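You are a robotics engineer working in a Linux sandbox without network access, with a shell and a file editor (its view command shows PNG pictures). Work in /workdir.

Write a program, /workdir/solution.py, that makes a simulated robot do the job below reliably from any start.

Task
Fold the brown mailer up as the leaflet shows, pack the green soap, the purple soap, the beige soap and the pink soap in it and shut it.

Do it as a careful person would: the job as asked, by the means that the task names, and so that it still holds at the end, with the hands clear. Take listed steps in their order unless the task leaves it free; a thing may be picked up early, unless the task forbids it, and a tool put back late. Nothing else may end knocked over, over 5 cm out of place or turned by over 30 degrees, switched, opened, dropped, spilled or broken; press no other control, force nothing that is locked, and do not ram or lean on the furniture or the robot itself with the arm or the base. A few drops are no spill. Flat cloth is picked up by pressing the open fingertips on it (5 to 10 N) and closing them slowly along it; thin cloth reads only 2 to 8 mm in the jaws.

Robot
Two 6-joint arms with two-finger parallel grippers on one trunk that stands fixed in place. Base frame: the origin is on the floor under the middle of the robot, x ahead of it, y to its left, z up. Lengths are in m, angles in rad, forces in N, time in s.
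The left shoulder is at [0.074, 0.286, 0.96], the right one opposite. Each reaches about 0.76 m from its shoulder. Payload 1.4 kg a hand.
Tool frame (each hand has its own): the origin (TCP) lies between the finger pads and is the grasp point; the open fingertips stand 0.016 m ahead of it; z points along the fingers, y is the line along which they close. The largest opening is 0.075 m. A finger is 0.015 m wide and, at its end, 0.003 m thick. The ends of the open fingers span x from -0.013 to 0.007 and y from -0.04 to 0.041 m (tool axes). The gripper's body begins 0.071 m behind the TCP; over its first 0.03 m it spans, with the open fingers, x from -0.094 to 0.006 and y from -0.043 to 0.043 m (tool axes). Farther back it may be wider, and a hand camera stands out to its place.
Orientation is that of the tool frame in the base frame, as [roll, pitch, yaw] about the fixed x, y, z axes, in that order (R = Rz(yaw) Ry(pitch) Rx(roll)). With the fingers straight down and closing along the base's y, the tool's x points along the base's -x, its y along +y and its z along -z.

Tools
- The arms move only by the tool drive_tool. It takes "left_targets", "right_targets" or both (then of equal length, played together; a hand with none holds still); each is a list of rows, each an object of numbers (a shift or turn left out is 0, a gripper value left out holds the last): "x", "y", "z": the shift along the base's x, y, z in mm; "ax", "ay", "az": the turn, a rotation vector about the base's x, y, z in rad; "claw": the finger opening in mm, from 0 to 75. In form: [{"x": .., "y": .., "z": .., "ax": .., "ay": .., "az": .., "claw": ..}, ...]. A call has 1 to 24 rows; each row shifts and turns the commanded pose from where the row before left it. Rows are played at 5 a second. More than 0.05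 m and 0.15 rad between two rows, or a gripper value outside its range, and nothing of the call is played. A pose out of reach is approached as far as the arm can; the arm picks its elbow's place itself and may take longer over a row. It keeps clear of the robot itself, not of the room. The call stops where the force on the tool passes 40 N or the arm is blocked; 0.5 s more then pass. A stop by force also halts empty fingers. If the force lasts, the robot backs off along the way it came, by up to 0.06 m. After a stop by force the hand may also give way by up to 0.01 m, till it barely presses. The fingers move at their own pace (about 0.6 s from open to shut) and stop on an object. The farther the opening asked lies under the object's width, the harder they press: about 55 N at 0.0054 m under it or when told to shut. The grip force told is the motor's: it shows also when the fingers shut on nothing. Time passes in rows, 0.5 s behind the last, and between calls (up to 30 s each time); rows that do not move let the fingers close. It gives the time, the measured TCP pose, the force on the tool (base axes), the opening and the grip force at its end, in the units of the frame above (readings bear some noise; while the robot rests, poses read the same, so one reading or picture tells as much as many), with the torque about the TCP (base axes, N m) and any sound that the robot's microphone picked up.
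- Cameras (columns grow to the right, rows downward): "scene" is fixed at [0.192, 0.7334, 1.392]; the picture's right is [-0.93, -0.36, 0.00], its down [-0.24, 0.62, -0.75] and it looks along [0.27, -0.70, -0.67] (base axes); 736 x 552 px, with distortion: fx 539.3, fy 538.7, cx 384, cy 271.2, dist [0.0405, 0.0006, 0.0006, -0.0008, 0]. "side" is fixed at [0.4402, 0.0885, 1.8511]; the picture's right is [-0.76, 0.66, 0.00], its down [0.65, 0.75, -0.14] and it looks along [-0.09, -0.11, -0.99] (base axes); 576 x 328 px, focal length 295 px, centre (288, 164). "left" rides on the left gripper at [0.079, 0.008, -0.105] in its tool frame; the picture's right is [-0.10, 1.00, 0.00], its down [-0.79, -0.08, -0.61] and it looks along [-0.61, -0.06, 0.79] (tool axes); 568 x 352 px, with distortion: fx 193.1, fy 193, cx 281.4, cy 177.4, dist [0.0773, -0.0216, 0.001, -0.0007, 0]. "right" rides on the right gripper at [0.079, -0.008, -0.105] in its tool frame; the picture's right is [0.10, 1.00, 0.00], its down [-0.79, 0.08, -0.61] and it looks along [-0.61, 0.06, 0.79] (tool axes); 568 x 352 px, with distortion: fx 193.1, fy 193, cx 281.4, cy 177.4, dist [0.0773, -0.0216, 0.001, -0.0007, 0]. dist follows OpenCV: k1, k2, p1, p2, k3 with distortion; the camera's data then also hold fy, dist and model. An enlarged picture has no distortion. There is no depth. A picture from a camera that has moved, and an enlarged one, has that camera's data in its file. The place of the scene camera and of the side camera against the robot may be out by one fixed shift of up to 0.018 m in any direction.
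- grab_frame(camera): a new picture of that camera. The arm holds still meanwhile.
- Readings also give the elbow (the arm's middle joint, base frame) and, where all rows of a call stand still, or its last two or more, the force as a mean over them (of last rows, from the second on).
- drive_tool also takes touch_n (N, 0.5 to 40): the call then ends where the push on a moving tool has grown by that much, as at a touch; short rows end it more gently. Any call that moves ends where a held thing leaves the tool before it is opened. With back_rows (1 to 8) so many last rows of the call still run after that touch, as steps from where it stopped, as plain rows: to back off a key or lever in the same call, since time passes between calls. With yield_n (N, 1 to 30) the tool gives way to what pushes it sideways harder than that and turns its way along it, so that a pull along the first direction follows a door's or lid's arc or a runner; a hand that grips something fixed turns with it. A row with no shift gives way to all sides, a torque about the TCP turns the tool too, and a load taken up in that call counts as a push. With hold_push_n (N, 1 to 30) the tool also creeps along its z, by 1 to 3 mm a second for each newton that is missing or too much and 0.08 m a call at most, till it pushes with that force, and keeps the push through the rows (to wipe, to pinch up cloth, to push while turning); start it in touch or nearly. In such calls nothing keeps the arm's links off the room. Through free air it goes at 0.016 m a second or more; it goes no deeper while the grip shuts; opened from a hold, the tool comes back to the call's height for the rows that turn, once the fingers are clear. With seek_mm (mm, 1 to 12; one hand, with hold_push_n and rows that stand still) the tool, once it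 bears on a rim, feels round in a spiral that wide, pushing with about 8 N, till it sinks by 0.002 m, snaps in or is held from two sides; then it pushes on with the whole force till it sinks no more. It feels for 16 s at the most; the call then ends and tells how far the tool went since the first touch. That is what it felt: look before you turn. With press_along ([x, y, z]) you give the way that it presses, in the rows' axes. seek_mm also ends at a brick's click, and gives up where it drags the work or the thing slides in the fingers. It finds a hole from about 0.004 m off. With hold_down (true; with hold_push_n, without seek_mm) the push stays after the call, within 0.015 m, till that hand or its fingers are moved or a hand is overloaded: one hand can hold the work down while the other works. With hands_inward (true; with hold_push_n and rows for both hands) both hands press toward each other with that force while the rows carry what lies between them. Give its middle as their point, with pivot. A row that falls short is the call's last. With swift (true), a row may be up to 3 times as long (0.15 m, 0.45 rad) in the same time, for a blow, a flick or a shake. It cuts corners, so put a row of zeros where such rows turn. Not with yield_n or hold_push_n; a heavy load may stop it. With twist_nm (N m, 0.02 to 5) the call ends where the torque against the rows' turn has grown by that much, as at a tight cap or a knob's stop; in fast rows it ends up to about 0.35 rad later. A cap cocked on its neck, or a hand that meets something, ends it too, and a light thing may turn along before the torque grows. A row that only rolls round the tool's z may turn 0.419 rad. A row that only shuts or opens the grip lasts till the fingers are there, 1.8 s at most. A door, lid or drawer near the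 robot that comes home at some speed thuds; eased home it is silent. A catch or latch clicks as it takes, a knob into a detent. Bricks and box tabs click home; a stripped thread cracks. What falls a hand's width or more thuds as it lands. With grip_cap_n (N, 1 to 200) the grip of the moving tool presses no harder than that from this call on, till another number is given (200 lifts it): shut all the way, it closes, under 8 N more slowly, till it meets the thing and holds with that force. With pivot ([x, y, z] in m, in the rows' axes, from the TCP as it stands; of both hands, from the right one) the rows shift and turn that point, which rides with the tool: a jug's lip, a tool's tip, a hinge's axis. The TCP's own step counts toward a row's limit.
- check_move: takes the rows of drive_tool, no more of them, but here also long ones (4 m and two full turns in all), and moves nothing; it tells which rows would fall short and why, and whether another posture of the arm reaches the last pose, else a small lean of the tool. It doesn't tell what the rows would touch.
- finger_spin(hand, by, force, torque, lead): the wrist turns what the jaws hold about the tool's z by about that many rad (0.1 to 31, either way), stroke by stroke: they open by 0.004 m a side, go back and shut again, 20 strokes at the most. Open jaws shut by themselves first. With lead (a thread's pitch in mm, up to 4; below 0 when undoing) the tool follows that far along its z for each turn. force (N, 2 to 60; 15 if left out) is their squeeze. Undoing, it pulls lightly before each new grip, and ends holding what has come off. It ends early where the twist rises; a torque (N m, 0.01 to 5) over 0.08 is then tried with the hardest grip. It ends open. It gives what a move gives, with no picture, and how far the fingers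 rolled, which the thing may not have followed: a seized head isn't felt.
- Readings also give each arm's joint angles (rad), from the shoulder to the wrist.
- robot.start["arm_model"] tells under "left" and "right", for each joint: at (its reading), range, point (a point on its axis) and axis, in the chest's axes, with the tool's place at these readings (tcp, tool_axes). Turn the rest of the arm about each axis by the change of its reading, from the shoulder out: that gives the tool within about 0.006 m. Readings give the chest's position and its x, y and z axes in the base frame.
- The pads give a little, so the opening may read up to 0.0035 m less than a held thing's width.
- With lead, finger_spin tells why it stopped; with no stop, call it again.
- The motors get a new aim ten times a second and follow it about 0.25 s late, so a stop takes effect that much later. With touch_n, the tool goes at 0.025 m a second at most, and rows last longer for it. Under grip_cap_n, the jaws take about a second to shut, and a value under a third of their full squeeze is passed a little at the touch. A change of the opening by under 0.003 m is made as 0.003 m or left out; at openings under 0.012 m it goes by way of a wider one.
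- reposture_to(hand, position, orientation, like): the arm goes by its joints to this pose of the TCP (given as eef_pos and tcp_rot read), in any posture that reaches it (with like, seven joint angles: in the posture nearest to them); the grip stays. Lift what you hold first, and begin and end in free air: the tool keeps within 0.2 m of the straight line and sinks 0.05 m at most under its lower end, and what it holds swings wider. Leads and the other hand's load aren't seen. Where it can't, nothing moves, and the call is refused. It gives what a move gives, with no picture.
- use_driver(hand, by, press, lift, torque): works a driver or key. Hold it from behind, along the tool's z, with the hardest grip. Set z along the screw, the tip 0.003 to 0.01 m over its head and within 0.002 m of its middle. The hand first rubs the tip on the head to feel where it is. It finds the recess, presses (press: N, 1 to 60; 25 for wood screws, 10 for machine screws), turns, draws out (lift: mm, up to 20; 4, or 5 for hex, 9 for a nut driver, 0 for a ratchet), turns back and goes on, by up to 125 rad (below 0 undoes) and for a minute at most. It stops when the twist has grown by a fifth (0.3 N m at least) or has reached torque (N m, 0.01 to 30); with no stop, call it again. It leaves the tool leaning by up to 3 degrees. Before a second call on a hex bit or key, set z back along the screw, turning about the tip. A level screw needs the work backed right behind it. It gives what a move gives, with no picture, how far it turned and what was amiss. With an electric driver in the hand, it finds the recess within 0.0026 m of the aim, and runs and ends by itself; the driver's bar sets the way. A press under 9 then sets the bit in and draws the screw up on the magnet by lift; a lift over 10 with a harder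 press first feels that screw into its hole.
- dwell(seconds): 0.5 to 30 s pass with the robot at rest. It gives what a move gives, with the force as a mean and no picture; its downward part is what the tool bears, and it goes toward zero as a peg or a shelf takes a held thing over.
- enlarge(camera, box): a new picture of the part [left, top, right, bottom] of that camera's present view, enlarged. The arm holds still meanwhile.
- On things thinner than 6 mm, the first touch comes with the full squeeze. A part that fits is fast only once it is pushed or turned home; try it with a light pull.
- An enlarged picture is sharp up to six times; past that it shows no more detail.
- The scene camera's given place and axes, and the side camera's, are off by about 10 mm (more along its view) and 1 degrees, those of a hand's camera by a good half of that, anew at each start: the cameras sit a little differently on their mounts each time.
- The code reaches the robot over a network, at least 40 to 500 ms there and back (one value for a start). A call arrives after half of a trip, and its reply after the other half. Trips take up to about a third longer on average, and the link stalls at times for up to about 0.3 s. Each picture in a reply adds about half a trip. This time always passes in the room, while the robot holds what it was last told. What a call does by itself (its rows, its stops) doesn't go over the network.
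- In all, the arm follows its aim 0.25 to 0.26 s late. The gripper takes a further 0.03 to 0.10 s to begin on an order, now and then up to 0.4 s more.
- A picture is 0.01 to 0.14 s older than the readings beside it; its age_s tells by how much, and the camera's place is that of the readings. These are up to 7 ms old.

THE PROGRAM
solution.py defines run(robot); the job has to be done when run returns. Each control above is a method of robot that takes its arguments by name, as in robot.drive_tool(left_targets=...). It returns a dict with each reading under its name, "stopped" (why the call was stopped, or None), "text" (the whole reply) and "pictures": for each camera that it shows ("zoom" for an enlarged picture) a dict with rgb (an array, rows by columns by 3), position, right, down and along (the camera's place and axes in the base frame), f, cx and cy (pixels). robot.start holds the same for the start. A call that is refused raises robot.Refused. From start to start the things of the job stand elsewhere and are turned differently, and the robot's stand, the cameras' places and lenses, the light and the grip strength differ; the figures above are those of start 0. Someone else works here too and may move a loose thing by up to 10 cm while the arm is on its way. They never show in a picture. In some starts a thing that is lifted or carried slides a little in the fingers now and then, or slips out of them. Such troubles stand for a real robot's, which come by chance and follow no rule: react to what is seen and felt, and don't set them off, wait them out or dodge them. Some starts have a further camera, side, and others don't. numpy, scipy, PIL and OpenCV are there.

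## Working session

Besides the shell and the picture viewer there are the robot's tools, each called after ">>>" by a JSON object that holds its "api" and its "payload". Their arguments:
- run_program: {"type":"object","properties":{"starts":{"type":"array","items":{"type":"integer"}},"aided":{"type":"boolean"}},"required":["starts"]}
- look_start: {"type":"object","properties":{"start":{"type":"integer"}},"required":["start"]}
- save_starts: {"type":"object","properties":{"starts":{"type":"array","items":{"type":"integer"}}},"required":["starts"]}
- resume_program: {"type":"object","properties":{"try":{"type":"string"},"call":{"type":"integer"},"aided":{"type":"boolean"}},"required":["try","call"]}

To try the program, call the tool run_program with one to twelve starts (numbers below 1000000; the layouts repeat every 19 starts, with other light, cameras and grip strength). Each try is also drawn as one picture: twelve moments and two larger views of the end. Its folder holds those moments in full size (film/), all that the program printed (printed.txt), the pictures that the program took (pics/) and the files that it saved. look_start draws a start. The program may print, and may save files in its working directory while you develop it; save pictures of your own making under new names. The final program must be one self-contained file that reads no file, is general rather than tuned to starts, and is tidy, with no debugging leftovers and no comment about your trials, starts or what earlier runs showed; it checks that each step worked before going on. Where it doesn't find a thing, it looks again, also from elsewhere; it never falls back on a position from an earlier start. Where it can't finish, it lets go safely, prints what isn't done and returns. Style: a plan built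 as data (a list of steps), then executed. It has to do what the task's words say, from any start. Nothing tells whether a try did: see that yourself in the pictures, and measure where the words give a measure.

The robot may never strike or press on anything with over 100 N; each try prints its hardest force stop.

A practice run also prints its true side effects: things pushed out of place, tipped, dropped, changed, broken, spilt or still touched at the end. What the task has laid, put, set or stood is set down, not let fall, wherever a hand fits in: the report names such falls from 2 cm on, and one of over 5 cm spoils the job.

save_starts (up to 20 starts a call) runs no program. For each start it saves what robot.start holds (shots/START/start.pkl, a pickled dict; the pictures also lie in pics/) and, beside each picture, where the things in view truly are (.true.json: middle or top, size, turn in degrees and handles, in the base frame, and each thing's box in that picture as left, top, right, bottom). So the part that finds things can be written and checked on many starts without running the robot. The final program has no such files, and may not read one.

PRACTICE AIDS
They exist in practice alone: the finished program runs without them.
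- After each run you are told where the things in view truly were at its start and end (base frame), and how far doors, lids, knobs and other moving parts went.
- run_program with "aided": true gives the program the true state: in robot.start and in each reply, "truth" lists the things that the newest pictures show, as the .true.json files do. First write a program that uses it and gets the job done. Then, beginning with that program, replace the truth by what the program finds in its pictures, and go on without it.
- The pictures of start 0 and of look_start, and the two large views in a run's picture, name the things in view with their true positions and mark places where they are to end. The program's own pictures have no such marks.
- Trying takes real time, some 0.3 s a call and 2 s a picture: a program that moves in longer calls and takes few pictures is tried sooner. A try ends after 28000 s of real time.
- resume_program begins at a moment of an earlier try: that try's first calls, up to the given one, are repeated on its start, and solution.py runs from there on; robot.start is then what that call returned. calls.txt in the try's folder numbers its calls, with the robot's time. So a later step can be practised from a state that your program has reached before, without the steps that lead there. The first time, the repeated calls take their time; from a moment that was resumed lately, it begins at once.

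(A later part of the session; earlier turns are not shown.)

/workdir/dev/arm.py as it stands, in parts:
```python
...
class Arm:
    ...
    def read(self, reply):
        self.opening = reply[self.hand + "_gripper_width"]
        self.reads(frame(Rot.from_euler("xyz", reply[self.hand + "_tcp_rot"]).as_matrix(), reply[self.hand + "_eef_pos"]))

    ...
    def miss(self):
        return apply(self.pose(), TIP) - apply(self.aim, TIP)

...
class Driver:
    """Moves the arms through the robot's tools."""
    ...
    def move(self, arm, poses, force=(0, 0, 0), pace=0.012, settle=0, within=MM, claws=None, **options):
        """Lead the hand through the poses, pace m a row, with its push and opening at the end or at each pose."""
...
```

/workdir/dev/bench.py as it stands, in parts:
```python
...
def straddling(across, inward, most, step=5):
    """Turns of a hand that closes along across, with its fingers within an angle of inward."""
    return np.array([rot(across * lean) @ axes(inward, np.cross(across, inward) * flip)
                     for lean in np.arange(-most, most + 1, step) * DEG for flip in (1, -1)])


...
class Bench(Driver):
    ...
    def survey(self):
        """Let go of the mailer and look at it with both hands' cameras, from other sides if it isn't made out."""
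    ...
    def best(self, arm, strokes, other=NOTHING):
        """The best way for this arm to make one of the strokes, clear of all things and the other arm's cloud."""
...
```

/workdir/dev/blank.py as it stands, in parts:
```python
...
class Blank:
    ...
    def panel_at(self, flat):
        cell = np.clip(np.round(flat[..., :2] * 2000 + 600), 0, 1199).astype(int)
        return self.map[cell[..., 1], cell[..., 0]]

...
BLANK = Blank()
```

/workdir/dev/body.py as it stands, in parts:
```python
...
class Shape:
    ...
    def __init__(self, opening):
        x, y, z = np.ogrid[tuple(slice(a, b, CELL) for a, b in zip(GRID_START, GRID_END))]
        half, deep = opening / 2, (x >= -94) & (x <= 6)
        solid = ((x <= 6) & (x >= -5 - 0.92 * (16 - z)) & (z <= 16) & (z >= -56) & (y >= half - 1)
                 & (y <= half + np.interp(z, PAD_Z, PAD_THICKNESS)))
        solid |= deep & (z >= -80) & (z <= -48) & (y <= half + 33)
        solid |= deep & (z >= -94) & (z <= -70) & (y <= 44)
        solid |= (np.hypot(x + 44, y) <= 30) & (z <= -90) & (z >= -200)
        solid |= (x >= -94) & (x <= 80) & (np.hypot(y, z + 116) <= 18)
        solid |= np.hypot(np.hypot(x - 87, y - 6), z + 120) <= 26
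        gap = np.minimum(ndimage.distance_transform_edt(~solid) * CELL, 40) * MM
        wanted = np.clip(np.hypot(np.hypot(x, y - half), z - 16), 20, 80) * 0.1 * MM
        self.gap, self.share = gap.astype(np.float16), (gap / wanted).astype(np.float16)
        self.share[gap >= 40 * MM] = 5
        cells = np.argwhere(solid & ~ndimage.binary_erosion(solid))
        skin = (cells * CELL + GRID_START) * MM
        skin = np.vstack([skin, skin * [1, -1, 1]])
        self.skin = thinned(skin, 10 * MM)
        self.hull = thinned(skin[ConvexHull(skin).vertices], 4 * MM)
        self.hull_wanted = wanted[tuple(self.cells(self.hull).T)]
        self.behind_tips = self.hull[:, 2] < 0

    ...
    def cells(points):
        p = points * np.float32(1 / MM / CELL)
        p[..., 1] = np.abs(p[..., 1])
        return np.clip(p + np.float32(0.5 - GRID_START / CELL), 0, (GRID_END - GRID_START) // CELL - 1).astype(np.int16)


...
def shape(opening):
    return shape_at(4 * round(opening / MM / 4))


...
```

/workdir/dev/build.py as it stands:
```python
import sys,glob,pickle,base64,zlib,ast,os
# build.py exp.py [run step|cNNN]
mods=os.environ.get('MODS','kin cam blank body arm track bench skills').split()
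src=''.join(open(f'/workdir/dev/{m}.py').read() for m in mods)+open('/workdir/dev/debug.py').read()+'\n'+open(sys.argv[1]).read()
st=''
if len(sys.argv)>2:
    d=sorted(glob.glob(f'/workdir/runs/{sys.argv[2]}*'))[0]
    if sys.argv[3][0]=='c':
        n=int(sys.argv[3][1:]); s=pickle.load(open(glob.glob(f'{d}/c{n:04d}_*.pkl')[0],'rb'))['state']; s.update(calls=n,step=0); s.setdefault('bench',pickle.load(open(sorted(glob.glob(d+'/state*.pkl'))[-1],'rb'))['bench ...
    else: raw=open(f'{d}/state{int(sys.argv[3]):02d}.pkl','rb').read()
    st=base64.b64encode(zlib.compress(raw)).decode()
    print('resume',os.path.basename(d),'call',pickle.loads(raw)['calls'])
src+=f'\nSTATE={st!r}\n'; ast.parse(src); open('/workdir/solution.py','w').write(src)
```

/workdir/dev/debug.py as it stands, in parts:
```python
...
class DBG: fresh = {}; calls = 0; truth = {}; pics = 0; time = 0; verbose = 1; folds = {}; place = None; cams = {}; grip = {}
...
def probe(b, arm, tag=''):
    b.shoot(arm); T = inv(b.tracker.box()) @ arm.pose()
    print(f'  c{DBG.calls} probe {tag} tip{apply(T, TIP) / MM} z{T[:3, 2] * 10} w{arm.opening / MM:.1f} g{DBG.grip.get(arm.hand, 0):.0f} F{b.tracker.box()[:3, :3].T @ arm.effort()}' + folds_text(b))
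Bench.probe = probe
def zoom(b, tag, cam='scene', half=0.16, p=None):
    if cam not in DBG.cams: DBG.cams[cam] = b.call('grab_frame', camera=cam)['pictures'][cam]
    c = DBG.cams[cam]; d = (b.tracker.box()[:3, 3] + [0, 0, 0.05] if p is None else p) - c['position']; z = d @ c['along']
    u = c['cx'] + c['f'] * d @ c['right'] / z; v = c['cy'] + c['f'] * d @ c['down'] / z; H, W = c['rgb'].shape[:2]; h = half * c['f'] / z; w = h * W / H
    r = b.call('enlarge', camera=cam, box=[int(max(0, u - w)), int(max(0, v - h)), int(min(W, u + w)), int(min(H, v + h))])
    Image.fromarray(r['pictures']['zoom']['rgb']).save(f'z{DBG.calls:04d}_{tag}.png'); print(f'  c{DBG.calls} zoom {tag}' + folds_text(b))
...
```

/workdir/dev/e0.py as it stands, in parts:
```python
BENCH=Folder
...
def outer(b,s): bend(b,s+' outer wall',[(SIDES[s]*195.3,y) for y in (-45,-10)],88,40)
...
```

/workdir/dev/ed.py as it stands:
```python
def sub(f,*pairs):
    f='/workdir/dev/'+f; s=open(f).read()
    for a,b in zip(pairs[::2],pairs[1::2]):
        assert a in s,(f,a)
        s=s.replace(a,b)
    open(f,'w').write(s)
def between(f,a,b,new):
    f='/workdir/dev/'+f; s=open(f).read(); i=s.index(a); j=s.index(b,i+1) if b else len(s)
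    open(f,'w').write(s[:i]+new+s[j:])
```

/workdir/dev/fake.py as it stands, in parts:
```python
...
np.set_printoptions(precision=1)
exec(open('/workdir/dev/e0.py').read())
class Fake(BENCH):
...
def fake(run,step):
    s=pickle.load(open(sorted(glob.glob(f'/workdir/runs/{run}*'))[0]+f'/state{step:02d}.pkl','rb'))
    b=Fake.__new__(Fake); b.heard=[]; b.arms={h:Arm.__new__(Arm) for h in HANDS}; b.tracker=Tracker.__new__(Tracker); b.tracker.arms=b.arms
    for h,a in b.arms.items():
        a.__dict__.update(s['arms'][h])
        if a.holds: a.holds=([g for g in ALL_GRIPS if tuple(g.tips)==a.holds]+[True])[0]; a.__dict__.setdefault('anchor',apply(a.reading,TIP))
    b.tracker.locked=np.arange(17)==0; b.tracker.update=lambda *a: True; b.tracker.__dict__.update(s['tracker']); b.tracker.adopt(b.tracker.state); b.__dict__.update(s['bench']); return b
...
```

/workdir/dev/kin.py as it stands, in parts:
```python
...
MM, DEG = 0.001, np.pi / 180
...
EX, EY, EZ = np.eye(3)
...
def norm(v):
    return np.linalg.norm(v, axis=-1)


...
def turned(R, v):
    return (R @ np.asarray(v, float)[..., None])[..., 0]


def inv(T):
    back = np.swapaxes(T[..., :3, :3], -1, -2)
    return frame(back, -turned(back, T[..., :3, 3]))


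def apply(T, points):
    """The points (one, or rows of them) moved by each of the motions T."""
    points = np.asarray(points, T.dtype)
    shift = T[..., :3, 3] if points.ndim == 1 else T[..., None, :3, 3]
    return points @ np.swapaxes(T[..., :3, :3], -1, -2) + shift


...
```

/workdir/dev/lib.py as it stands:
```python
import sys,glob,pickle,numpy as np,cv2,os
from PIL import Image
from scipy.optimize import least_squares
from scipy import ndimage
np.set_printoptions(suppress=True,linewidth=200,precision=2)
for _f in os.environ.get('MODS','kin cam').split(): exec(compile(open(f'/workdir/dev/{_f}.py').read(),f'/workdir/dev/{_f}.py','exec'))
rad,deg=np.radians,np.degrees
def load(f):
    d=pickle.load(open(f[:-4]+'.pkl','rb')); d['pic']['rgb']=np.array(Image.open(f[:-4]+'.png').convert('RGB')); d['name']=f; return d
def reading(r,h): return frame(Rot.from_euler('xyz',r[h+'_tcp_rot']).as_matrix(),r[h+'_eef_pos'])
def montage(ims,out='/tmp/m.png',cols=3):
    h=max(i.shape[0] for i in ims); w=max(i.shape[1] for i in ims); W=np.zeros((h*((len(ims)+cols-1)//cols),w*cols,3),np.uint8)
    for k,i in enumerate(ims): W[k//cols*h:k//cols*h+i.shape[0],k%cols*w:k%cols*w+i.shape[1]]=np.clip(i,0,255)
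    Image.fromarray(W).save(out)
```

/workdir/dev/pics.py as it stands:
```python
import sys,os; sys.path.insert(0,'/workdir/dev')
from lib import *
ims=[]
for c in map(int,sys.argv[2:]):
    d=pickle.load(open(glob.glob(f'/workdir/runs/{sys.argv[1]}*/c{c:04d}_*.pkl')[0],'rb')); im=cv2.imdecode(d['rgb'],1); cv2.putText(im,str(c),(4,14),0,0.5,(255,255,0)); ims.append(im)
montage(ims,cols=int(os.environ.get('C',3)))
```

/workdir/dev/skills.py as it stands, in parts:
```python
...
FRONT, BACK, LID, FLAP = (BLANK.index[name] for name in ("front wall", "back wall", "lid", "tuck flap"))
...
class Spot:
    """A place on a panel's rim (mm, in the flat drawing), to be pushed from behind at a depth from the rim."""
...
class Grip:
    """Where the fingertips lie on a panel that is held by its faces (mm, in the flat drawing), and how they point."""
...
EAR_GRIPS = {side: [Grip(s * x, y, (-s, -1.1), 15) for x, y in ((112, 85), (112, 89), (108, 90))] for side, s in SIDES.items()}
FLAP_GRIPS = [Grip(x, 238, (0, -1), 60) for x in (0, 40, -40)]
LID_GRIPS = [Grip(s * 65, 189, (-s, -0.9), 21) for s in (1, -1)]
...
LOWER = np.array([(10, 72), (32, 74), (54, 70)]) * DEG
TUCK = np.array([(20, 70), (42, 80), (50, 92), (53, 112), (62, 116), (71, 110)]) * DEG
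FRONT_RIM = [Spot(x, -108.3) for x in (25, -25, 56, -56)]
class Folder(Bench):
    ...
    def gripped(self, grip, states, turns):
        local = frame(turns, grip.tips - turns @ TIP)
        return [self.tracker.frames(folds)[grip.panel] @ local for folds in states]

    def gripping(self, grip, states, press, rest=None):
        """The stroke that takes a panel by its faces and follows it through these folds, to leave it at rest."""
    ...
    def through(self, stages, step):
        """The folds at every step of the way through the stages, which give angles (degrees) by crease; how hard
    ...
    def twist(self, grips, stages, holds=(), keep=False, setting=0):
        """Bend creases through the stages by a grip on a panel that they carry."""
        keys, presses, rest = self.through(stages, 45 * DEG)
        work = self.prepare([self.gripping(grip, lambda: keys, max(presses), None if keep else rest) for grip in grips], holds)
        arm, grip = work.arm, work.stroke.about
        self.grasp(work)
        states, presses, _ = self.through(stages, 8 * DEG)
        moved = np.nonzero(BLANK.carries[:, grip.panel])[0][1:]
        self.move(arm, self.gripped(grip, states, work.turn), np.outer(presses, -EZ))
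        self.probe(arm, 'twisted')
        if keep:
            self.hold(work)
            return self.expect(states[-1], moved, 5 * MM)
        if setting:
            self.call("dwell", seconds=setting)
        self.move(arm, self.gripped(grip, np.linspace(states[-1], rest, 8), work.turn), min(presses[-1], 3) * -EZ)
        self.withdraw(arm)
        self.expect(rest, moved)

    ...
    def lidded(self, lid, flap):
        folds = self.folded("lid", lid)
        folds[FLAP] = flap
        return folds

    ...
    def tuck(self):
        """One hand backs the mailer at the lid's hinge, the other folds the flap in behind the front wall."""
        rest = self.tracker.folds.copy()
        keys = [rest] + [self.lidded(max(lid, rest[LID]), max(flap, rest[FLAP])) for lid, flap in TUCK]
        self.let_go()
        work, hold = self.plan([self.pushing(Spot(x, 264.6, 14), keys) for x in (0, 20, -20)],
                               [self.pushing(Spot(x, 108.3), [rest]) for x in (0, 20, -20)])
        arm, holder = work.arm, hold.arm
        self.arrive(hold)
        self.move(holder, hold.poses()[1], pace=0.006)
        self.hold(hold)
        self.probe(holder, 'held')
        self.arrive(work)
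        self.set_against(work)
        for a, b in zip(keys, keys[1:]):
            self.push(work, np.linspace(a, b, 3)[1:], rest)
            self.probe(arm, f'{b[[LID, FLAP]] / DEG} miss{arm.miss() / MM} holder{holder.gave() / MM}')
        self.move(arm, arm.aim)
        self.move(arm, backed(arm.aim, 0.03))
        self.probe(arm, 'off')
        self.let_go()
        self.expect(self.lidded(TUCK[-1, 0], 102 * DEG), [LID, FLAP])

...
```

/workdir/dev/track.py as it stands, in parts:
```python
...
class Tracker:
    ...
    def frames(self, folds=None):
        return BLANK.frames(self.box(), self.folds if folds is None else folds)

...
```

```bash
cd /workdir && python3 - <<'E'
exec(open('dev/ed.py').read())
sub('skills.py','[(20, 70), (42, 80), (50, 92), (53, 112), (62, 116), (71, 110)]','[(38, 58), (46, 72), (50, 90), (53, 112), (62, 116), (71, 110)]','Spot(x, 264.6, 14)','Spot(x, 264.6, 12)')
s=open('dev/e0.py').read()
s+='''def flap2(b,angle=90,lid=52,back=25): b.twist(FLAP_GRIPS,[({'tuck flap':30,'lid':-3},8),({'tuck flap':angle,'lid':-3},14),({'tuck flap':50,'lid':0},6),({'tuck flap':back,'lid':lid},2)])
'''
open('dev/e0.py','w').write(s)
E
cat > /tmp/t.py <<'E'
exec(open('/workdir/dev/fake.py').read()); b=fake('055',8)
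for st in [(go,0.40,0.08,-115),(flap2,),(BENCH.tuck,),(BENCH.press_lid,)]:
    t=time.time(); print(st); st[0](b,*st[1:]); b.quiet=1; b.survey(); b.quiet=0; print(time.time()-t,b.tracker.folds[[LID,FLAP]]/DEG)
E
python3 /tmp/t.py 2>&1 | tail -30;  (cat dev/e0.py; echo "STEPS=[0]*8+[(go,0.40,0.08,-115),(flap2,),(BENCH.tuck,),(BENCH.press_lid,)]") > /tmp/e.py; python3 dev/build.py /tmp/e.py 055 8
```

```text
(<function go at 0x7f631359b420>, 0.4, 0.08, -115)
   r s3.0 z[ -1   0 -10] x[10  0 -1] at[ 55 -56  29]
   sight l [ 329.4  250.4 1055.9] ray [ 2.5 -6.1 -7.5] x [ 1.9 -4.6  8.7]
   sight r [ 358.1 -148.3 1093.9] ray [ 1.2  6.7 -7.3] x [-3.8  4.6  8. ]
1.7606050968170166 [-0.3  2.2]
(<function flap2 at 0x7f631359bce0>,)
Traceback (most recent call last):
  File "/tmp/t.py", line 3, in <module>
    t=time.time(); print(st); st[0](b,*st[1:]); b.quiet=1; b.survey(); b.quiet=0; print(time.time()-t,b.tracker.folds[[LID,FLAP]]/DEG)
                              ~~~~~^^^^^^^^^^^
  File "<string>", line 41, in flap2
  File "/workdir/dev/skills.py", line 181, in twist
    work = self.prepare([self.gripping(grip, lambda: keys, max(presses), None if keep else rest) for grip in grips], holds)
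  File "/workdir/dev/bench.py", line 235, in prepare
    work, hold = self.plan(strokes, holds)
                 ~~~~~~~~~^^^^^^^^^^^^^^^^
  File "/workdir/dev/bench.py", line 222, in plan
    raise Trouble("no hand gets there")
lib.Trouble: no hand gets there
resume 055_start11 call 645
```

```bash
cd /workdir && cat > /tmp/t.py <<'E'
exec(open('/workdir/dev/fake.py').read()); b=fake('055',8); b.quiet=1
G2=FLAP_GRIPS+[Grip(s*50,239,(-s,-0.3),30) for s in (1,-1)]
S={'tw':[({'tuck flap':90,'lid':-3},14)],'tw+lid':[({'tuck flap':90,'lid':-3},14),({'tuck flap':25,'lid':52},2)],'tw+lid15':[({'tuck flap':90,'lid':-3},14),({'tuck flap':10,'lid':52},2)],'lid':[({'tuck flap':0,'lid':55},2)]}
for p in [(0.40,0.08,-115),(0.42,0.1,-90),(0.42,0.18,-115),(0.42,0.18,-135),(0.42,0.06,-45),(0.42,0.18,-45),(0.42,0.18,-65),(0.48,0.18,-45),(0.48,0.18,-115),(0.42,0.18,-20)]:
    b.tracker.place[:]=p[0],p[1],p[2]*DEG; o=''
    for n,st in S.items():
        keys,presses,rest=b.through(st,45*DEG); o+=' | '+n
        for r in (rest,None):
            cs=[b.best(arm,[b.gripping(g,lambda:keys,14,r) for g in G2]) for arm in b.arms.values()]; cs=[c for c in cs if c]
            o+=' %s%.1f'%(max(cs,key=lambda c:c.score).arm.hand[0],max(c.score for c in cs)) if cs else '  -- '
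    print(str(p).ljust(20),o)
E
python3 /tmp/t.py 2>&1 | tail -30
```

```text
(0.4, 0.08, -115)     | tw r2.8 r2.8 | tw+lid  --   --  | tw+lid15 r1.8 r1.8 | lid r2.6 r2.6
(0.42, 0.1, -90)      | tw r2.5 r2.5 | tw+lid r1.2 r1.2 | tw+lid15 r2.0 r2.0 | lid l3.1 l3.1
(0.42, 0.18, -115)    | tw r2.7 r2.7 | tw+lid  --   --  | tw+lid15 r1.2 r1.2 | lid l2.4 l2.4
(0.42, 0.18, -135)    | tw r2.8 r2.8 | tw+lid r1.0 r1.1 | tw+lid15 r1.0 r1.5 | lid l2.6 l2.6
(0.42, 0.06, -45)     | tw l2.9 l2.9 | tw+lid l2.6 l2.6 | tw+lid15 l2.9 l2.9 | lid l2.9 l2.9
(0.42, 0.18, -45)     | tw l2.9 l2.9 | tw+lid l2.8 l2.8 | tw+lid15 l2.9 l2.9 | lid l2.9 l2.9
(0.42, 0.18, -65)     | tw l2.5 l2.5 | tw+lid l1.2 l1.2 | tw+lid15 l2.5 l2.5 | lid l2.9 l2.9
(0.48, 0.18, -45)     | tw l2.8 l2.8 | tw+lid l2.8 l2.8 | tw+lid15 l2.8 l2.8 | lid l2.9 l2.9
(0.48, 0.18, -115)    | tw r2.5 r2.5 | tw+lid r2.4 r2.4 | tw+lid15 r2.5 r2.5 | lid r3.0 r3.0
(0.42, 0.18, -20)     | tw l2.8 l2.8 | tw+lid l2.6 l2.6 | tw+lid15 l2.8 l2.8 | lid l3.0 l3.0
```

```bash
cd /workdir && python3 - <<'E'
exec(open('dev/ed.py').read())
sub('skills.py','FLAP_GRIPS = [Grip(x, 238, (0, -1), 60) for x in (0, 40, -40)]','FLAP_GRIPS = [Grip(x, 238, (0, -1), 60) for x in (0, 40, -40)]',
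'''        self.move(arm, self.gripped(grip, states, work.turn), np.outer(presses, -EZ))
        self.probe(arm, 'twisted')
''','''        for part in np.split(np.arange(len(states)), 1 + np.nonzero(norm(np.diff(states, 2, 0)) > 1e-6)[0] + 1):
            self.move(arm, self.gripped(grip, np.array(states)[part], work.turn), np.outer(np.array(presses)[part], -EZ))
            self.probe(arm, 'twisted')
''')
E
(cat dev/e0.py; echo "STEPS=[0]*8+[(go,0.42,0.08,-50),(flap2,90,52,20),(BENCH.tuck,),(BENCH.press_lid,)]") > /tmp/e.py; python3 dev/build.py /tmp/e.py 055 8
```

```text
resume 055_start11 call 645
```

>>> {"api": "resume_program", "payload": {"try": "055_start11", "call": 645, "aided": true}}

```text
start 11: the program ran to its end; ended at 1140 s after 100 calls; force stops 0; side effects: none; picture: runs/057_start11/film.png
truly, at the start (base frame, m): brown mailer middle [0.373, 0.154, 0.741], turned -109.0 degrees; green soap middle [0.428, -0.239, 0.754], turned 149.0 degrees; brown mailer inside top [0.377, 0.152, 0.742], turned -109.0 degrees; purple soap middle [0.358, -0.204, 0.754], turned 152.0 degrees; beige soap middle [0.396, -0.303, 0.754], turned 155.0 degrees; pink soap middle [0.326, -0.269, 0.754], turned 158.0 degrees; green soap tray middle [0.377, -0.254, 0.745], turned 154.0 degrees; brown mailer right front ear middle [0.261, 0.077, 0.741], turned to -0.0 degrees (shut 90.0, open 0.0); brown mailer right wall top middle [0.327, 0.019, 0.741], turned to 0.0 degrees (shut 90.0, open 0.0); brown mailer right inner wall middle [0.318, -0.008, 0.741], turned to 0.0 degrees (shut 90.0, open 0.0); brown mailer right outer wall middle [0.337, 0.046, 0.741], turned to -0.0 degrees (shut 90.0, open 0.0); brown mailer right back ear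 middle [0.415, 0.024, 0.741], turned to 0.0 degrees (shut 90.0, open 0.0); brown mailer front wall middle [0.295, 0.18, 0.741], turned to 0.0 degrees (shut 90.0, open 0.0); brown mailer back wall middle [0.451, 0.127, 0.741], turned to -0.0 degrees (shut 90.0, open 0.0); brown mailer right lid wing middle [0.498, 0.009, 0.741], turned to 0.0 degrees (shut 90.0, open 0.0); brown mailer left front ear middle [0.332, 0.283, 0.741], turned to -0.0 degrees (shut 90.0, open 0.0)
truly, at the end (base frame, m): brown mailer middle [0.344, 0.022, 0.741], turned -48.0 degrees; green soap middle [0.428, -0.239, 0.754], turned 149.0 degrees; brown mailer inside top [0.347, 0.025, 0.742], turned -48.0 degrees; purple soap middle [0.358, -0.204, 0.754], turned 152.0 degrees; beige soap middle [0.396, -0.303, 0.754], turned 155.0 degrees; pink soap middle [0.326, -0.269, 0.754], turned 158.0 degrees; brown mailer right lid wing middle [0.394, -0.036, 0.81], turned to 90.0 degrees (shut 90.0, open 0.0); brown mailer tuck flap middle [0.302, -0.016, 0.861], turned to 22.9 degrees (shut 90.0, open 0.0); brown mailer right wall top middle [0.401, -0.04, 0.794], turned to 83.0 degrees (shut 90.0, open 0.0); brown mailer right inner wall middle [0.399, -0.038, 0.769], turned to 96.1 degrees (shut 90.0, open 0.0); brown mailer right outer wall middle [0.403, -0.042, 0.768], turned to 89.5 degrees (shut 90.0, open 0.0); brown mailer lid middle [0.351, 0.029, 0.825], turned to 53.7 degrees (shut 90.0, open 0.0); brown mailer left lid wing middle [0.291, 0.077, 0.81], turned to 93.6 degrees (shut 90.0, open 0.0); brown mailer left wall top middle [0.287, 0.085, 0.794], turned to 83.7 degrees (shut 90.0, open 0.0); brown mailer front wall middle [0.303, -0.015, 0.767], turned to 90.7 degrees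 (shut 90.0, open 0.0); brown mailer left outer wall middle [0.285, 0.087, 0.768], turned to 89.5 degrees (shut 90.0, open 0.0)
truly, parts that move: brown mailer right front ear turns from 90 (shut) to 0 (open) degrees: -0 at the start, -0 to 89.5 on the way, 89.5 at the end; brown mailer right wall top turns from 90 (shut) to 0 (open) degrees: 0 at the start, 0 to 83 on the way, 83 at the end; brown mailer right inner wall turns from 90 (shut) to 0 (open) degrees: 0 at the start, 0 to 96.2 on the way, 96.1 at the end; brown mailer right outer wall turns from 90 (shut) to 0 (open) degrees: -0 at the start, -0 to 89.5 on the way, 89.5 at the end; brown mailer right back ear turns from 90 (shut) to 0 (open) degrees: 0 at the start, 0 to 89.5 on the way, 89.5 at the end; brown mailer front wall turns from 90 (shut) to 0 (open) degrees: 0 at the start, 0 to 91.5 on the way, 90.7 at the end; brown mailer back wall turns from 90 (shut) to 0 (open) degrees: -0 at the start, -0 to 91.5 on the way, 91.3 at the end; brown mailer right lid wing turns from 90 (shut) to 0 (open) degrees: 0 at the start, -0.3 to 165.7 on the way, 90 at the end
3] z[ 3.4  6.8 -6.5] w1.7 g57 F[-1.4 -0.4 -3.1] lid=0(74) tf=1(21) M(425, 99, 787, -52, 48) est[420.3  79.5 -50.8]
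  c678 probe twisted tip[ 39.9 -48.7 119. ] z[ 3.6  8.8 -3.1] w1.7 g57 F[ 1.  -0.9  0.7] lid=0(56) tf=1(15) M(420, 81, 741, -52, 0) est[420.3  79.5 -50.8]
  c686 survey 0.99 d14.5 lid=39(39) tf=24(24) M(423, 85, 741, -58, 0) est[427.2  87.2 -58.5]
== 10 c686 t1054 real101 cpu6 tuck
  c686 arrive l s4.2 z[ 7 -3 -7] x[ -1 -10   3]
  c688 look l 0.90 d0.7
  c691 probe held tip[-21.6  63.6  36.4] z[ 6.8 -2.9 -6.7] w0.0 g44 F[ 2.3  0.6 -1.1] M(421, 84, 741, -58, 0) est[427.8  87.8 -58.2]
  c691 arrive r s4.1 z[ 2  5 -8] x[-10   1  -2]
  c693 look r 0.97 d3.7
  c702 probe [39.3 58. ] miss[ 0.4  1.2 -0.2] holder[-0.9 -0.5 -0. ] tip[ 20.6 -49.7 135.5] z[ 2.2  5.4 -8.1] w0.0 g44 F[-0.6 -5.   7. ] lid=39(49)
  c706 probe [46. 72.] miss[ 2.1 -0.6 -2.3] holder[-0.9 -0.7 -0. ] tip[ 23.1 -56.  111.8] z[ 2.2  5.4 -8.1] w0.0 g44 F[-0.4 -4.7  4.9] lid=39(60) M(419, 82, 742, -58, 1) est[426.1  84.9 -57.8]
  c710 probe [50. 90.] miss[6.9 2.  5.1] holder[ 2.8 -0.3 -0. ] tip[ 26.2 -44.1 103. ] z[ 2.3  5.6 -8. ] w0.0 g44 F[-0.5  0.1 -3.7] lid=39(64) M(421, 81, 741, -55, 0) est[426.1  84.9 -57.8]
  c714 probe [ 53. 112.] miss[ 4.2 -1.9  2. ] holder[ 5.   2.3 -0. ] tip[ 25.8 -35.8  87.7] z[ 2.3  5.5 -8.1] w0.0 g44 F[-0.8 -0.2 -3. ] lid=39(71) M(409, 88, 741, -39, 0) est[426.1  84.9 -57.8]
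  c718 probe [ 62. 116.] miss[1.  0.5 2.1] holder[ 4.7  2.  -0. ] tip[ 22.5 -39.4  71.2] z[ 2.3  5.4 -8.1] w0.0 g44 F[ 0.2 -5.5  5.9] lid=39(78) M(395, 75, 741, -41, 0) est[426.1  84.9 -57.8]
  c722 probe [ 71. 110.] miss[3.3 3.5 4.7] holder[ 4.4  1.6 -0. ] tip[ 21.2 -41.   58.5] z[ 2.3  5.6 -8. ] w0.0 g44 F[ 0.2 -0.4 -4.2] lid=39(87) M(378, 62, 741, -44, 0) est[426.1  84.9 -57.8]
  c725 probe off tip[ 18.8 -59.2  80.2] z[ 2.3  5.5 -8. ] w0.0 g44 F[ 0.6 -5.5  7.1] lid=39(64) M(363, 52, 741, -45, 0) est[426.1  84.9 -57.8]
  c732 survey 0.95 d76.4 lid=54(52) lwg=92(94) M(359, 31, 741, -48, 0) est[362.9  29.6 -48.3]
== 11 c732 t1115 real186 cpu10 press_lid
  c732 arrive l s4.1 z[ 4 -2 -9] x[ 3 -9  3]
  c735 look l 0.95 d2.5
  c738 probe down tip[-21.9 -31.4  56.1] z[ 3.7 -1.4 -9.2] w0.0 g38 F[  6.4  -3.4 -13.2] lid=54(87) M(359, 25, 741, -49, 0) est[364.   32.  -48.7]
  c740 probe pressed tip[-20.4 -31.   56.6] z[ 3.7 -1.4 -9.2] w0.0 g39 F[  5.   -4.  -16.1] tf=25(20)
  c745 survey 0.96 d15.6 lid=54(54) tf=40(23) M(344, 22, 741, -48, 0) est[348.5  23.1 -47.5]
== end c745 t1139 real208
```

```bash
cd /workdir; head -16 runs/057*/printed.txt | cut -c1-220; grep -i "parts that move" runs/057*/* -l; ls runs/057*/ | grep ^c0 | tr '\n' ' '; python3 dev/pics.py 057 $(ls runs/057*/ | grep ^c0 | cut -c2-5 | awk '$1>665 && $1<680')
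```

```text
== 8 c645 t0 real0 cpu1 go 0.42 0.08 -50
  c645 arrive r s3.0 z[ -1   0 -10] x[10  0 -1]
  c648 look r 0.95 d2.4 fw=90(90) bw=90(90) tf=2 rbe=90 rfe=90 row=90(90) rwtT=84(83) riw=96(96) rwg=90(90) lbe=90 lfe=90(90) low=90 lwtT=84(84) liw=96 lwg=95(94) M(394, 60, 741, -92, 0) est[397.4  63.6 -91.4]
  c662 survey 0.93 d2.1 tf=1(-0) M(414, 77, 741, -51, 0) est[419.9  78.6 -50.6]
== 9 c662 t1004 real38 cpu3 flap2 90 52 20
  c662 arrive l s2.8 z[ 4  0 -9] x[-9  0 -4]
  c665 look l 0.95 d0.9
  c672 probe twisted tip[ 40.5  43.9 178.7] z[ 3.7  3.9 -8.4] w1.7 g57 F[ 0.3  1.3 -5.5] lid=0(10) tf=1(22) M(412, 78, 748, -52, 7) est[420.3  79.5 -50.8]
  c674 probe twisted tip[ 34.6  38.3 125.8] z[ 3.8  9.2 -1. ] w1.7 g57 F[-1.1 -0.4 -3.1] fw=90(92) lid=0(86) tf=1(61) M(435, 107, 795, -53, 63) est[420.3  79.5 -50.8]
  c676 probe twisted tip[ 34.9  33.8 147.3] z[ 3.4  6.8 -6.5] w1.7 g57 F[-1.4 -0.4 -3.1] lid=0(74) tf=1(21) M(425, 99, 787, -52, 48) est[420.3  79.5 -50.8]
  c678 probe twisted tip[ 39.9 -48.7 119. ] z[ 3.6  8.8 -3.1] w1.7 g57 F[ 1.  -0.9  0.7] lid=0(56) tf=1(15) M(420, 81, 741, -52, 0) est[420.3  79.5 -50.8]
  c686 survey 0.99 d14.5 lid=39(39) tf=24(24) M(423, 85, 741, -58, 0) est[427.2  87.2 -58.5]
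== 10 c686 t1054 real101 cpu6 tuck
  c686 arrive l s4.2 z[ 7 -3 -7] x[ -1 -10   3]
  c688 look l 0.90 d0.7
  c691 probe held tip[-21.6  63.6  36.4] z[ 6.8 -2.9 -6.7] w0.0 g44 F[ 2.3  0.6 -1.1] M(421, 84, 741, -58, 0) est[427.8  87.8 -58.2]
c0648_right.pkl c0661_left.pkl c0662_right.pkl c0665_left.pkl c0672_left.pkl c0674_left.pkl c0676_left.pkl c0678_left.pkl c0685_left.pkl c0686_right.pkl c0688_left.pkl c0691_left.pkl c0693_right.pkl c0702_right.pkl c0706_right.pkl c0710_right.pkl c0714_right.pkl c0718_right.pkl c0722_right.pkl c0725_right.pkl c0731_left.pkl c0732_right.pkl c0735_left.pkl c0738_left.pkl c0740_left.pkl c0744_left.pkl c0745_right.pkl grep: runs/057_start11/film: Is a directory
grep: runs/057_start11/pics: Is a directory
```

View /tmp/m.png

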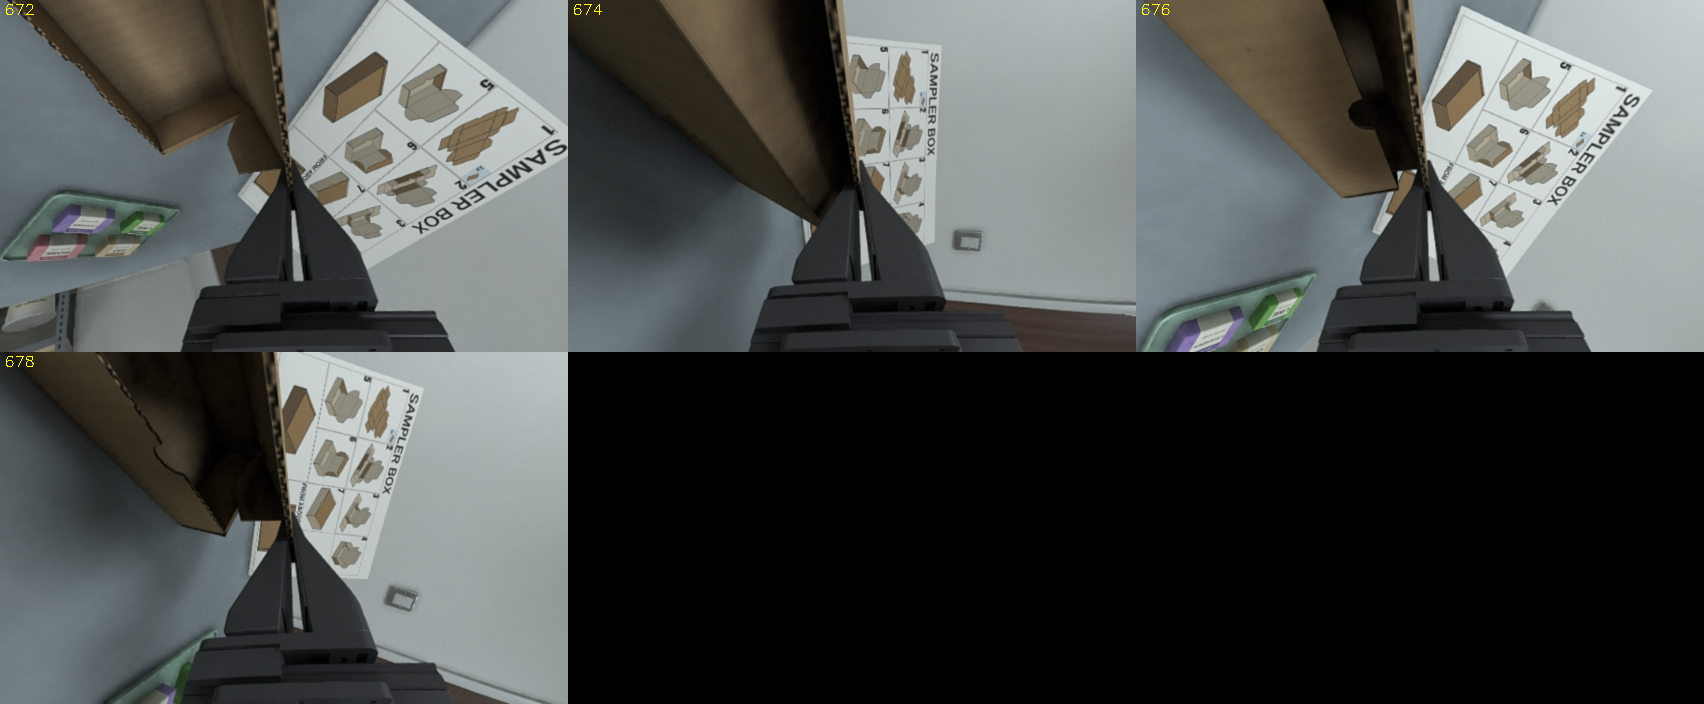

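```bash
cd /workdir && cat > /tmp/t.py <<'E'
exec(open('/workdir/dev/fake.py').read()); b=fake('055',8); b.quiet=1
b.tracker.place[:]=0,0,0; f=b.tracker.folds; f[BLANK.index['right wing']]=f[BLANK.index['left wing']]=90*DEG
path=[(38,58),(46,72),(50,90),(53,112),(62,116),(69,112)]
# dense cloud
grid=np.stack(np.meshgrid(np.arange(-200,201,1.5),np.arange(-108,270,1.5),[0]),-1).reshape(-1,3)*MM; own=BLANK.panel_at(grid); grid=grid[own>=0]; own=own[own>=0]
def cloud(folds,mask):
    T=b.tracker.frames(folds)[own[mask]]; p=turned(T[:,:3,:3],grid[mask])+T[:,:3,3]; return p[p[:,0]>0.02]
mov=BLANK.carries[LID][own]; clouds=[cloud(b.lidded(l*DEG,fl*DEG),mov) for l,fl in path]; fixed=cloud(f,~mov&(own!=FRONT))
def gap(pose,op,cl):
    h=shape(op); c=h.cells(apply(inv(pose).astype(np.float32),cl.astype(np.float32))); return h.gap[c[:,0],c[:,1],c[:,2]].min()/MM
res=[]
for x in (56,60,64,68,72):
  for d in (10,14,18,23):
    g=Grip(x,-108.3+d,(0,1),75)
    for t in straddling(EZ,g.inward,75,5):
        pose=b.gripped(g,[f],t)[0]; z=pose[:3,2]
        if z[0]>0.1: continue
        gs=[gap(pose,0.004,c) for c in clouds]; res.append((min(gs),gap(pose,0.012,fixed),x,d,round(np.degrees(np.arctan2(-z[0],-z[2]))),'flat up' if pose[2,0]>0 or (abs(pose[2,0])<1e-2 and pose[0,0]<0) else 'flat down',np.array(gs)))
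res=[r for r in res if r[1]>1.5]; res.sort(key=lambda r:-r[0])
for r in res[:25]: print(r)
E
python3 /tmp/t.py 2>&1 | sed 's/np.float16//g' | tail -30
```

```text
((0.0), (10.766), 56, 10, -5, 'flat down', array([0., 0., 0., 0., 0., 0.], dtype=float16))
((0.0), (18.95), 56, 10, -5, 'flat up', array([0., 0., 0., 0., 0., 0.], dtype=float16))
((0.0), (10.0), 56, 10, 0, 'flat up', array([0., 0., 0., 0., 0., 0.], dtype=float16))
((0.0), (20.0), 56, 10, 0, 'flat down', array([0., 0., 0., 0., 0., 0.], dtype=float16))
((0.0), (7.207), 56, 10, 5, 'flat up', array([0., 0., 0., 0., 0., 0.], dtype=float16))
((0.0), (18.0), 56, 10, 5, 'flat down', array([0., 0., 0., 0., 0., 0.], dtype=float16))
((0.0), (4.47), 56, 10, 10, 'flat up', array([0., 0., 0., 0., 0., 0.], dtype=float16))
((0.0), (18.0), 56, 10, 10, 'flat down', array([0., 0., 0., 0., 0., 0.], dtype=float16))
((0.0), (2.0), 56, 10, 15, 'flat up', array([0., 0., 0., 0., 0., 0.], dtype=float16))
((0.0), (16.0), 56, 10, 15, 'flat down', array([0., 0., 0., 0., 0., 0.], dtype=float16))
((0.0), (13.99), 56, 10, 20, 'flat down', array([0., 0., 0., 0., 0., 0.], dtype=float16))
((0.0), (12.0), 56, 10, 25, 'flat down', array([0., 0., 0., 0., 0., 0.], dtype=float16))
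((0.0), (12.0), 56, 10, 30, 'flat down', array([0., 0., 0., 0., 0., 0.], dtype=float16))
((0.0), (10.0), 56, 10, 35, 'flat down', array([0., 0., 0., 0., 0., 0.], dtype=float16))
((0.0), (6.0), 56, 10, 40, 'flat down', array([0., 0., 0., 0., 0., 0.], dtype=float16))
((0.0), (4.0), 56, 10, 45, 'flat down', array([0., 0., 0., 0., 0., 0.], dtype=float16))
((0.0), (2.0), 56, 10, 50, 'flat down', array([0., 0., 0., 0., 0., 0.], dtype=float16))
((0.0), (8.48), 56, 14, -5, 'flat down', array([0., 0., 0., 0., 0., 0.], dtype=float16))
((0.0), (18.95), 56, 14, -5, 'flat up', array([0., 0., 0., 0., 0., 0.], dtype=float16))
((0.0), (7.207), 56, 14, 0, 'flat up', array([0., 0., 0., 0., 0., 0.], dtype=float16))
((0.0), (20.0), 56, 14, 0, 'flat down', array([0., 0., 0., 0., 0., 0.], dtype=float16))
((0.0), (2.828), 56, 14, 5, 'flat up', array([0., 0., 0., 0., 0., 0.], dtype=float16))
((0.0), (18.0), 56, 14, 5, 'flat down', array([0., 0., 0., 0., 0., 0.], dtype=float16))
((0.0), (2.0), 56, 14, 10, 'flat up', array([0., 0., 0., 0., 0., 0.], dtype=float16))
((0.0), (16.0), 56, 14, 10, 'flat down', array([0., 0., 0., 0., 0., 0.], dtype=float16))
```

```bash
cd /workdir && python3 - <<'E'
exec(open('dev/ed.py').read())
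sub('skills.py','[(38, 58), (46, 72), (50, 90), (53, 112), (62, 116), (71, 110)]','[(12, 72), (34, 76), (46, 84), (50, 96), (53, 114), (62, 116), (71, 110)]')
s=open('dev/debug.py').read()
s=s.replace("def zoom(b","""_settle = Driver.settle
def settle(self, arm, times, within=MM):
    o = ''
    for _ in range(times):
        if norm(arm.miss()) > within: o += str(np.round(arm.miss() / MM).astype(int)); _settle(self, arm, 1, within)
    if o and DBG.verbose > 1: print('     settle', o, np.round(arm.miss() / MM).astype(int))
Driver.settle = settle
def zoom(b""")
open('dev/debug.py','w').write(s)
E
(cat dev/e0.py; echo "
def loud(b,v): DBG.verbose=v
NO_SURVEY+=('loud',)
STEPS=[0]*6+[(loud,2),(flaps,),(loud,1),(wing,'right',138),(wing,'left',138),(go,0.42,0.08,-55),(BENCH.tuck,),(BENCH.press_lid,)]") > /tmp/e.py; python3 dev/build.py /tmp/e.py 055 6
```

```text
resume 055_start11 call 552
```

>>> {"api": "resume_program", "payload": {"try": "055_start11", "call": 552, "aided": true}}

```text
start 11: the program ran to its end; ended at 900 s after 44 calls; force stops 0; side effects: none; picture: runs/058_start11/film.png
truly, at the start (base frame, m): brown mailer middle [0.373, 0.154, 0.741], turned -109.0 degrees; green soap middle [0.428, -0.239, 0.754], turned 149.0 degrees; brown mailer inside top [0.377, 0.152, 0.742], turned -109.0 degrees; purple soap middle [0.358, -0.204, 0.754], turned 152.0 degrees; beige soap middle [0.396, -0.303, 0.754], turned 155.0 degrees; pink soap middle [0.326, -0.269, 0.754], turned 158.0 degrees; green soap tray middle [0.377, -0.254, 0.745], turned 154.0 degrees; brown mailer right front ear middle [0.261, 0.077, 0.741], turned to -0.0 degrees (shut 90.0, open 0.0); brown mailer right wall top middle [0.327, 0.019, 0.741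], turned to 0.0 degrees (shut 90.0, open 0.0); brown mailer right inner wall middle [0.318, -0.008, 0.741], turned to 0.0 degrees (shut 90.0, open 0.0); brown mailer right outer wall middle [0.337, 0.046, 0.741], turned to -0.0 degrees (shut 90.0, open 0.0); brown mailer right back ear middle [0.415, 0.024, 0.741], turned to 0.0 degrees (shut 90.0, open 0.0); brown mailer front wall middle [0.295, 0.18, 0.741], turned to 0.0 degrees (shut 90.0, open 0.0); brown mailer back wall middle [0.451, 0.127, 0.741], turned to -0.0 degrees (shut 90.0, open 0.0); brown mailer right lid wing middle [0.498, 0.009, 0.741], turned to 0.0 degrees (shut 90.0, open 0.0); brown mailer left front ear middle [0.332, 0.283, 0.741], turned to -0.0 degrees (shut 90.0, open 0.0)
truly, at the end (base frame, m): brown mailer middle [0.415, 0.014, 0.741], turned -123.0 degrees; green soap middle [0.428, -0.239, 0.754], turned 149.0 degrees; brown mailer inside top [0.419, 0.012, 0.742], turned -123.0 degrees; purple soap middle [0.358, -0.204, 0.754], turned 152.0 degrees; beige soap middle [0.396, -0.303, 0.754], turned 155.0 degrees; pink soap middle [0.326, -0.269, 0.754], turned 158.0 degrees; brown mailer right lid wing middle [0.408, -0.096, 0.85], turned to 0.3 degrees (shut 90.0, open 0.0); brown mailer tuck flap middle [0.453, -0.01, 0.925], turned to 16.3 degrees (shut 90.0, open 0.0); brown mailer lid middle [0.461, -0.015, 0.849], turned to 1.2 degrees (shut 90.0, open 0.0); brown mailer right wall top middle [0.37, -0.057, 0.794], turned to 83.0 degrees (shut 90.0, open 0.0); brown mailer left wall top middle [0.461, 0.085, 0.794], turned to 83.9 degrees (shut 90.0, open 0.0); brown mailer right outer wall middle [0.368, -0.059, 0.768], turned to 89.5 degrees (shut 90.0, open 0.0);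 brown mailer right inner wall middle [0.371, -0.054, 0.769], turned to 96.2 degrees (shut 90.0, open 0.0); brown mailer front wall middle [0.368, 0.045, 0.767], turned to 89.5 degrees (shut 90.0, open 0.0); brown mailer left lid wing middle [0.513, 0.066, 0.85], turned to 0.9 degrees (shut 90.0, open 0.0); brown mailer left inner wall middle [0.46, 0.083, 0.769], turned to 96.3 degrees (shut 90.0, open 0.0)
truly, parts that move: brown mailer right front ear turns from 90 (shut) to 0 (open) degrees: -0 at the start, -0 to -0 on the way, -0 at the end; brown mailer right wall top turns from 90 (shut) to 0 (open) degrees: 0 at the start, 0 to 83 on the way, 83 at the end; brown mailer right inner wall turns from 90 (shut) to 0 (open) degrees: 0 at the start, 0 to 96.2 on the way, 96.2 at the end; brown mailer right outer wall turns from 90 (shut) to 0 (open) degrees: -0 at the start, -0 to 89.5 on the way, 89.5 at the end; brown mailer right back ear turns from 90 (shut) to 0 (open) degrees: 0 at the start, 0 to 89.5 on the way, 89.5 at the end; brown mailer front wall turns from 90 (shut) to 0 (open) degrees: 0 at the start, 0 to 89.5 on the way, 89.5 at the end; brown mailer back wall turns from 90 (shut) to 0 (open) degrees: -0 at the start, -0 to 91.5 on the way, 90.9 at the end; brown mailer right lid wing turns from 90 (shut) to 0 (open) degrees: 0 at the start, 0 to 0.3 on the way, 0.3 at the end
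552 arrive l s2.0 z[ 7  0 -7] x[7 0 7]
  c554 look l 0.92 d1.3 fw=90 bw=90 tf=-3(0) rbe=90 rfe=90 row=90(90) rwtT=84(83) riw=96 lbe=90(90) lfe=90 low=90(90) lwtT=84(84) liw=96(96) M(401, 56, 741, -91, 0) est[406.   58.7 -91.7]
     settle [3 1 2] [-1  0  0]
  c559 arrive r s3.8 z[-4  4 -8] x[-1 -9 -4]
  c561 look r 0.75 d1.8 M(399, 57, 742, -92, 0) est[407.2  56.6 -91.5]
     settle [ 2 -1  3][ 0  0 -2][ 0  0 -3] [0 0 2]
  c567 probe set miss[-0.2  0.5  1.7] tip[ -0.3  74.8 203.3] z[-4.2  4.1 -8.1] w0.0 g43 F[ 0.2 -0.6  0.3]
     settle [ 10 -21 -35][ 0 -9 -6] [  1  -6 -14]
  c571 probe 22 miss[  1.1  -5.8 -13.8] holder[-3.5 -0.2 -0. ] tip[  6.3  49.2 184.1] z[-4.   3.9 -8.3] w0.0 g44 F[-2.  -0.7 -3.2] tf=-3(21) M(395, 59, 741, -95, 0) est[407.2  56.6 -91.5]
     settle [ 18 -14 -17][ 11 -12 -10] [ 6 -7 -1]
  c575 probe 47 miss[ 5.8 -7.5 -0.9] holder[-5.2 -0.4 -0. ] tip[  7.6  37.8 190.3] z[-3.9  4.4 -8.1] w0.0 g44 F[ 0.5 -6.9  5.1] tf=-3(26) lwg=0(2) M(394, 60, 741, -96, 0) est[407.2  56.6 -91.5]
     settle [ 24 -10   0][23 -9  0] [19 -9 -1]
  c579 probe 72 miss[18.9 -9.3 -1.1] holder[-7.3 -0.2  0. ] tip[  9.6  38.4 177.4] z[-3.8  4.8 -7.9] w0.0 g44 F[ 0.1 -9.4  3.1] tf=-3(30) M(393, 61, 741, -97, 0) est[407.2  56.6 -91.5]
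     settle [ 32 -10   7][ 31 -10   7] [ 28 -10   6]
  c583 probe 97 miss[ 28.1 -10.    6.1] holder[-8.2 -0.1 -0. ] tip[ 10.1  42.3 167.6] z[-3.8  5.1 -7.7] w0.0 g44 F[ -1.6 -11.4  -0.9] M(392, 61, 741, -97, 0) est[407.2  56.6 -91.5]
     settle [ 35 -11  11][ 34 -10  11] [ 30 -10  11]
  c587 probe 122 miss[30.3 -9.8 10.7] holder[-8.8  0.1 -0. ] tip[  9.8  47.9 156.9] z[-3.9  5.1 -7.7] w0.0 g43 F[-5.5 -9.1 -9.3] lid=0(2) M(392, 62, 741, -97, 0) est[407.2  56.6 -91.5]
  c596 survey 0.97 d71.8 tf=19(16) M(415, 14, 741, -123, 0) est[ 421.5   15.4 -122. ]
Traceback (most recent call last):
  File "solution.py", line 1630, in run
    step[0](b, *step[1:])
  File "solution.py", line 1674, in flaps
    flap(b); b.survey()
  File "solution.py", line 1669, in flap
    def flap(b,angle=122): b.bend('tuck flap',[Spot(x,264.6,12) for x in (0,25,-25)],angle*DEG,b.holds(LID_GRIPS))
  File "solution.py", line 1422, in bend
    work = self.prepare([self.pushing(spot, keys, -0.2 * k) for k, spot in enumerate(spots)], holds)
  File "solution.py", line 1117, in prepare
    work, hold = self.plan(strokes, holds)
  File "solution.py", line 1104, in plan
    raise Trouble("no hand gets there")
<run_path>.Trouble: no hand gets there
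== end c596 t899 real110
```

```bash
cd /workdir; head -42 runs/058*/printed.txt | cut -c1-200 | grep -v "rwg=0\|lwg=0"
```

```text
== 6 c552 t0 real0 cpu1 loud 2
== 7 c552 t0 real0 cpu1 flaps
  c552 arrive l s2.0 z[ 7  0 -7] x[7 0 7]
  c554 look l 0.92 d1.3 fw=90 bw=90 tf=-3(0) rbe=90 rfe=90 row=90(90) rwtT=84(83) riw=96 lbe=90(90) lfe=90 low=90(90) lwtT=84(84) liw=96(96) M(401, 56, 741, -91, 0) est[406.   58.7 -91.7]
     settle [3 1 2] [-1  0  0]
  c559 arrive r s3.8 z[-4  4 -8] x[-1 -9 -4]
  c561 look r 0.75 d1.8 M(399, 57, 742, -92, 0) est[407.2  56.6 -91.5]
     settle [ 2 -1  3][ 0  0 -2][ 0  0 -3] [0 0 2]
  c567 probe set miss[-0.2  0.5  1.7] tip[ -0.3  74.8 203.3] z[-4.2  4.1 -8.1] w0.0 g43 F[ 0.2 -0.6  0.3]
     settle [ 10 -21 -35][ 0 -9 -6] [  1  -6 -14]
  c571 probe 22 miss[  1.1  -5.8 -13.8] holder[-3.5 -0.2 -0. ] tip[  6.3  49.2 184.1] z[-4.   3.9 -8.3] w0.0 g44 F[-2.  -0.7 -3.2] tf=-3(21) M(395, 59, 741, -95, 0) est[407.2  56.6 -91.5]
     settle [ 18 -14 -17][ 11 -12 -10] [ 6 -7 -1]
     settle [ 24 -10   0][23 -9  0] [19 -9 -1]
  c579 probe 72 miss[18.9 -9.3 -1.1] holder[-7.3 -0.2  0. ] tip[  9.6  38.4 177.4] z[-3.8  4.8 -7.9] w0.0 g44 F[ 0.1 -9.4  3.1] tf=-3(30) M(393, 61, 741, -97, 0) est[407.2  56.6 -91.5]
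     settle [ 32 -10   7][ 31 -10   7] [ 28 -10   6]
  c583 probe 97 miss[ 28.1 -10.    6.1] holder[-8.2 -0.1 -0. ] tip[ 10.1  42.3 167.6] z[-3.8  5.1 -7.7] w0.0 g44 F[ -1.6 -11.4  -0.9] M(392, 61, 741, -97, 0) est[407.2  56.6 -91.5]
     settle [ 35 -11  11][ 34 -10  11] [ 30 -10  11]
  c587 probe 122 miss[30.3 -9.8 10.7] holder[-8.8  0.1 -0. ] tip[  9.8  47.9 156.9] z[-3.9  5.1 -7.7] w0.0 g43 F[-5.5 -9.1 -9.3] lid=0(2) M(392, 62, 741, -97, 0) est[407.2  56.6 -91.5]
  c596 survey 0.97 d71.8 tf=19(16) M(415, 14, 741, -123, 0) est[ 421.5   15.4 -122. ]
Traceback (most recent call last):
  File "solution.py", line 1630, in run
    step[0](b, *step[1:])
  File "solution.py", line 1674, in flaps
    flap(b); b.survey()
  File "solution.py", line 1669, in flap
    def flap(b,angle=122): b.bend('tuck flap',[Spot(x,264.6,12) for x in (0,25,-25)],angle*DEG,b.holds(LID_GRIPS))
  File "solution.py", line 1422, in bend
    work = self.prepare([self.pushing(spot, keys, -0.2 * k) for k, spot in enumerate(spots)], holds)
  File "solution.py", line 1117, in prepare
    work, hold = self.plan(strokes, holds)
  File "solution.py", line 1104, in plan
    raise Trouble("no hand gets there")
<run_path>.Trouble: no hand gets there
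== end c596 t899 real110
```

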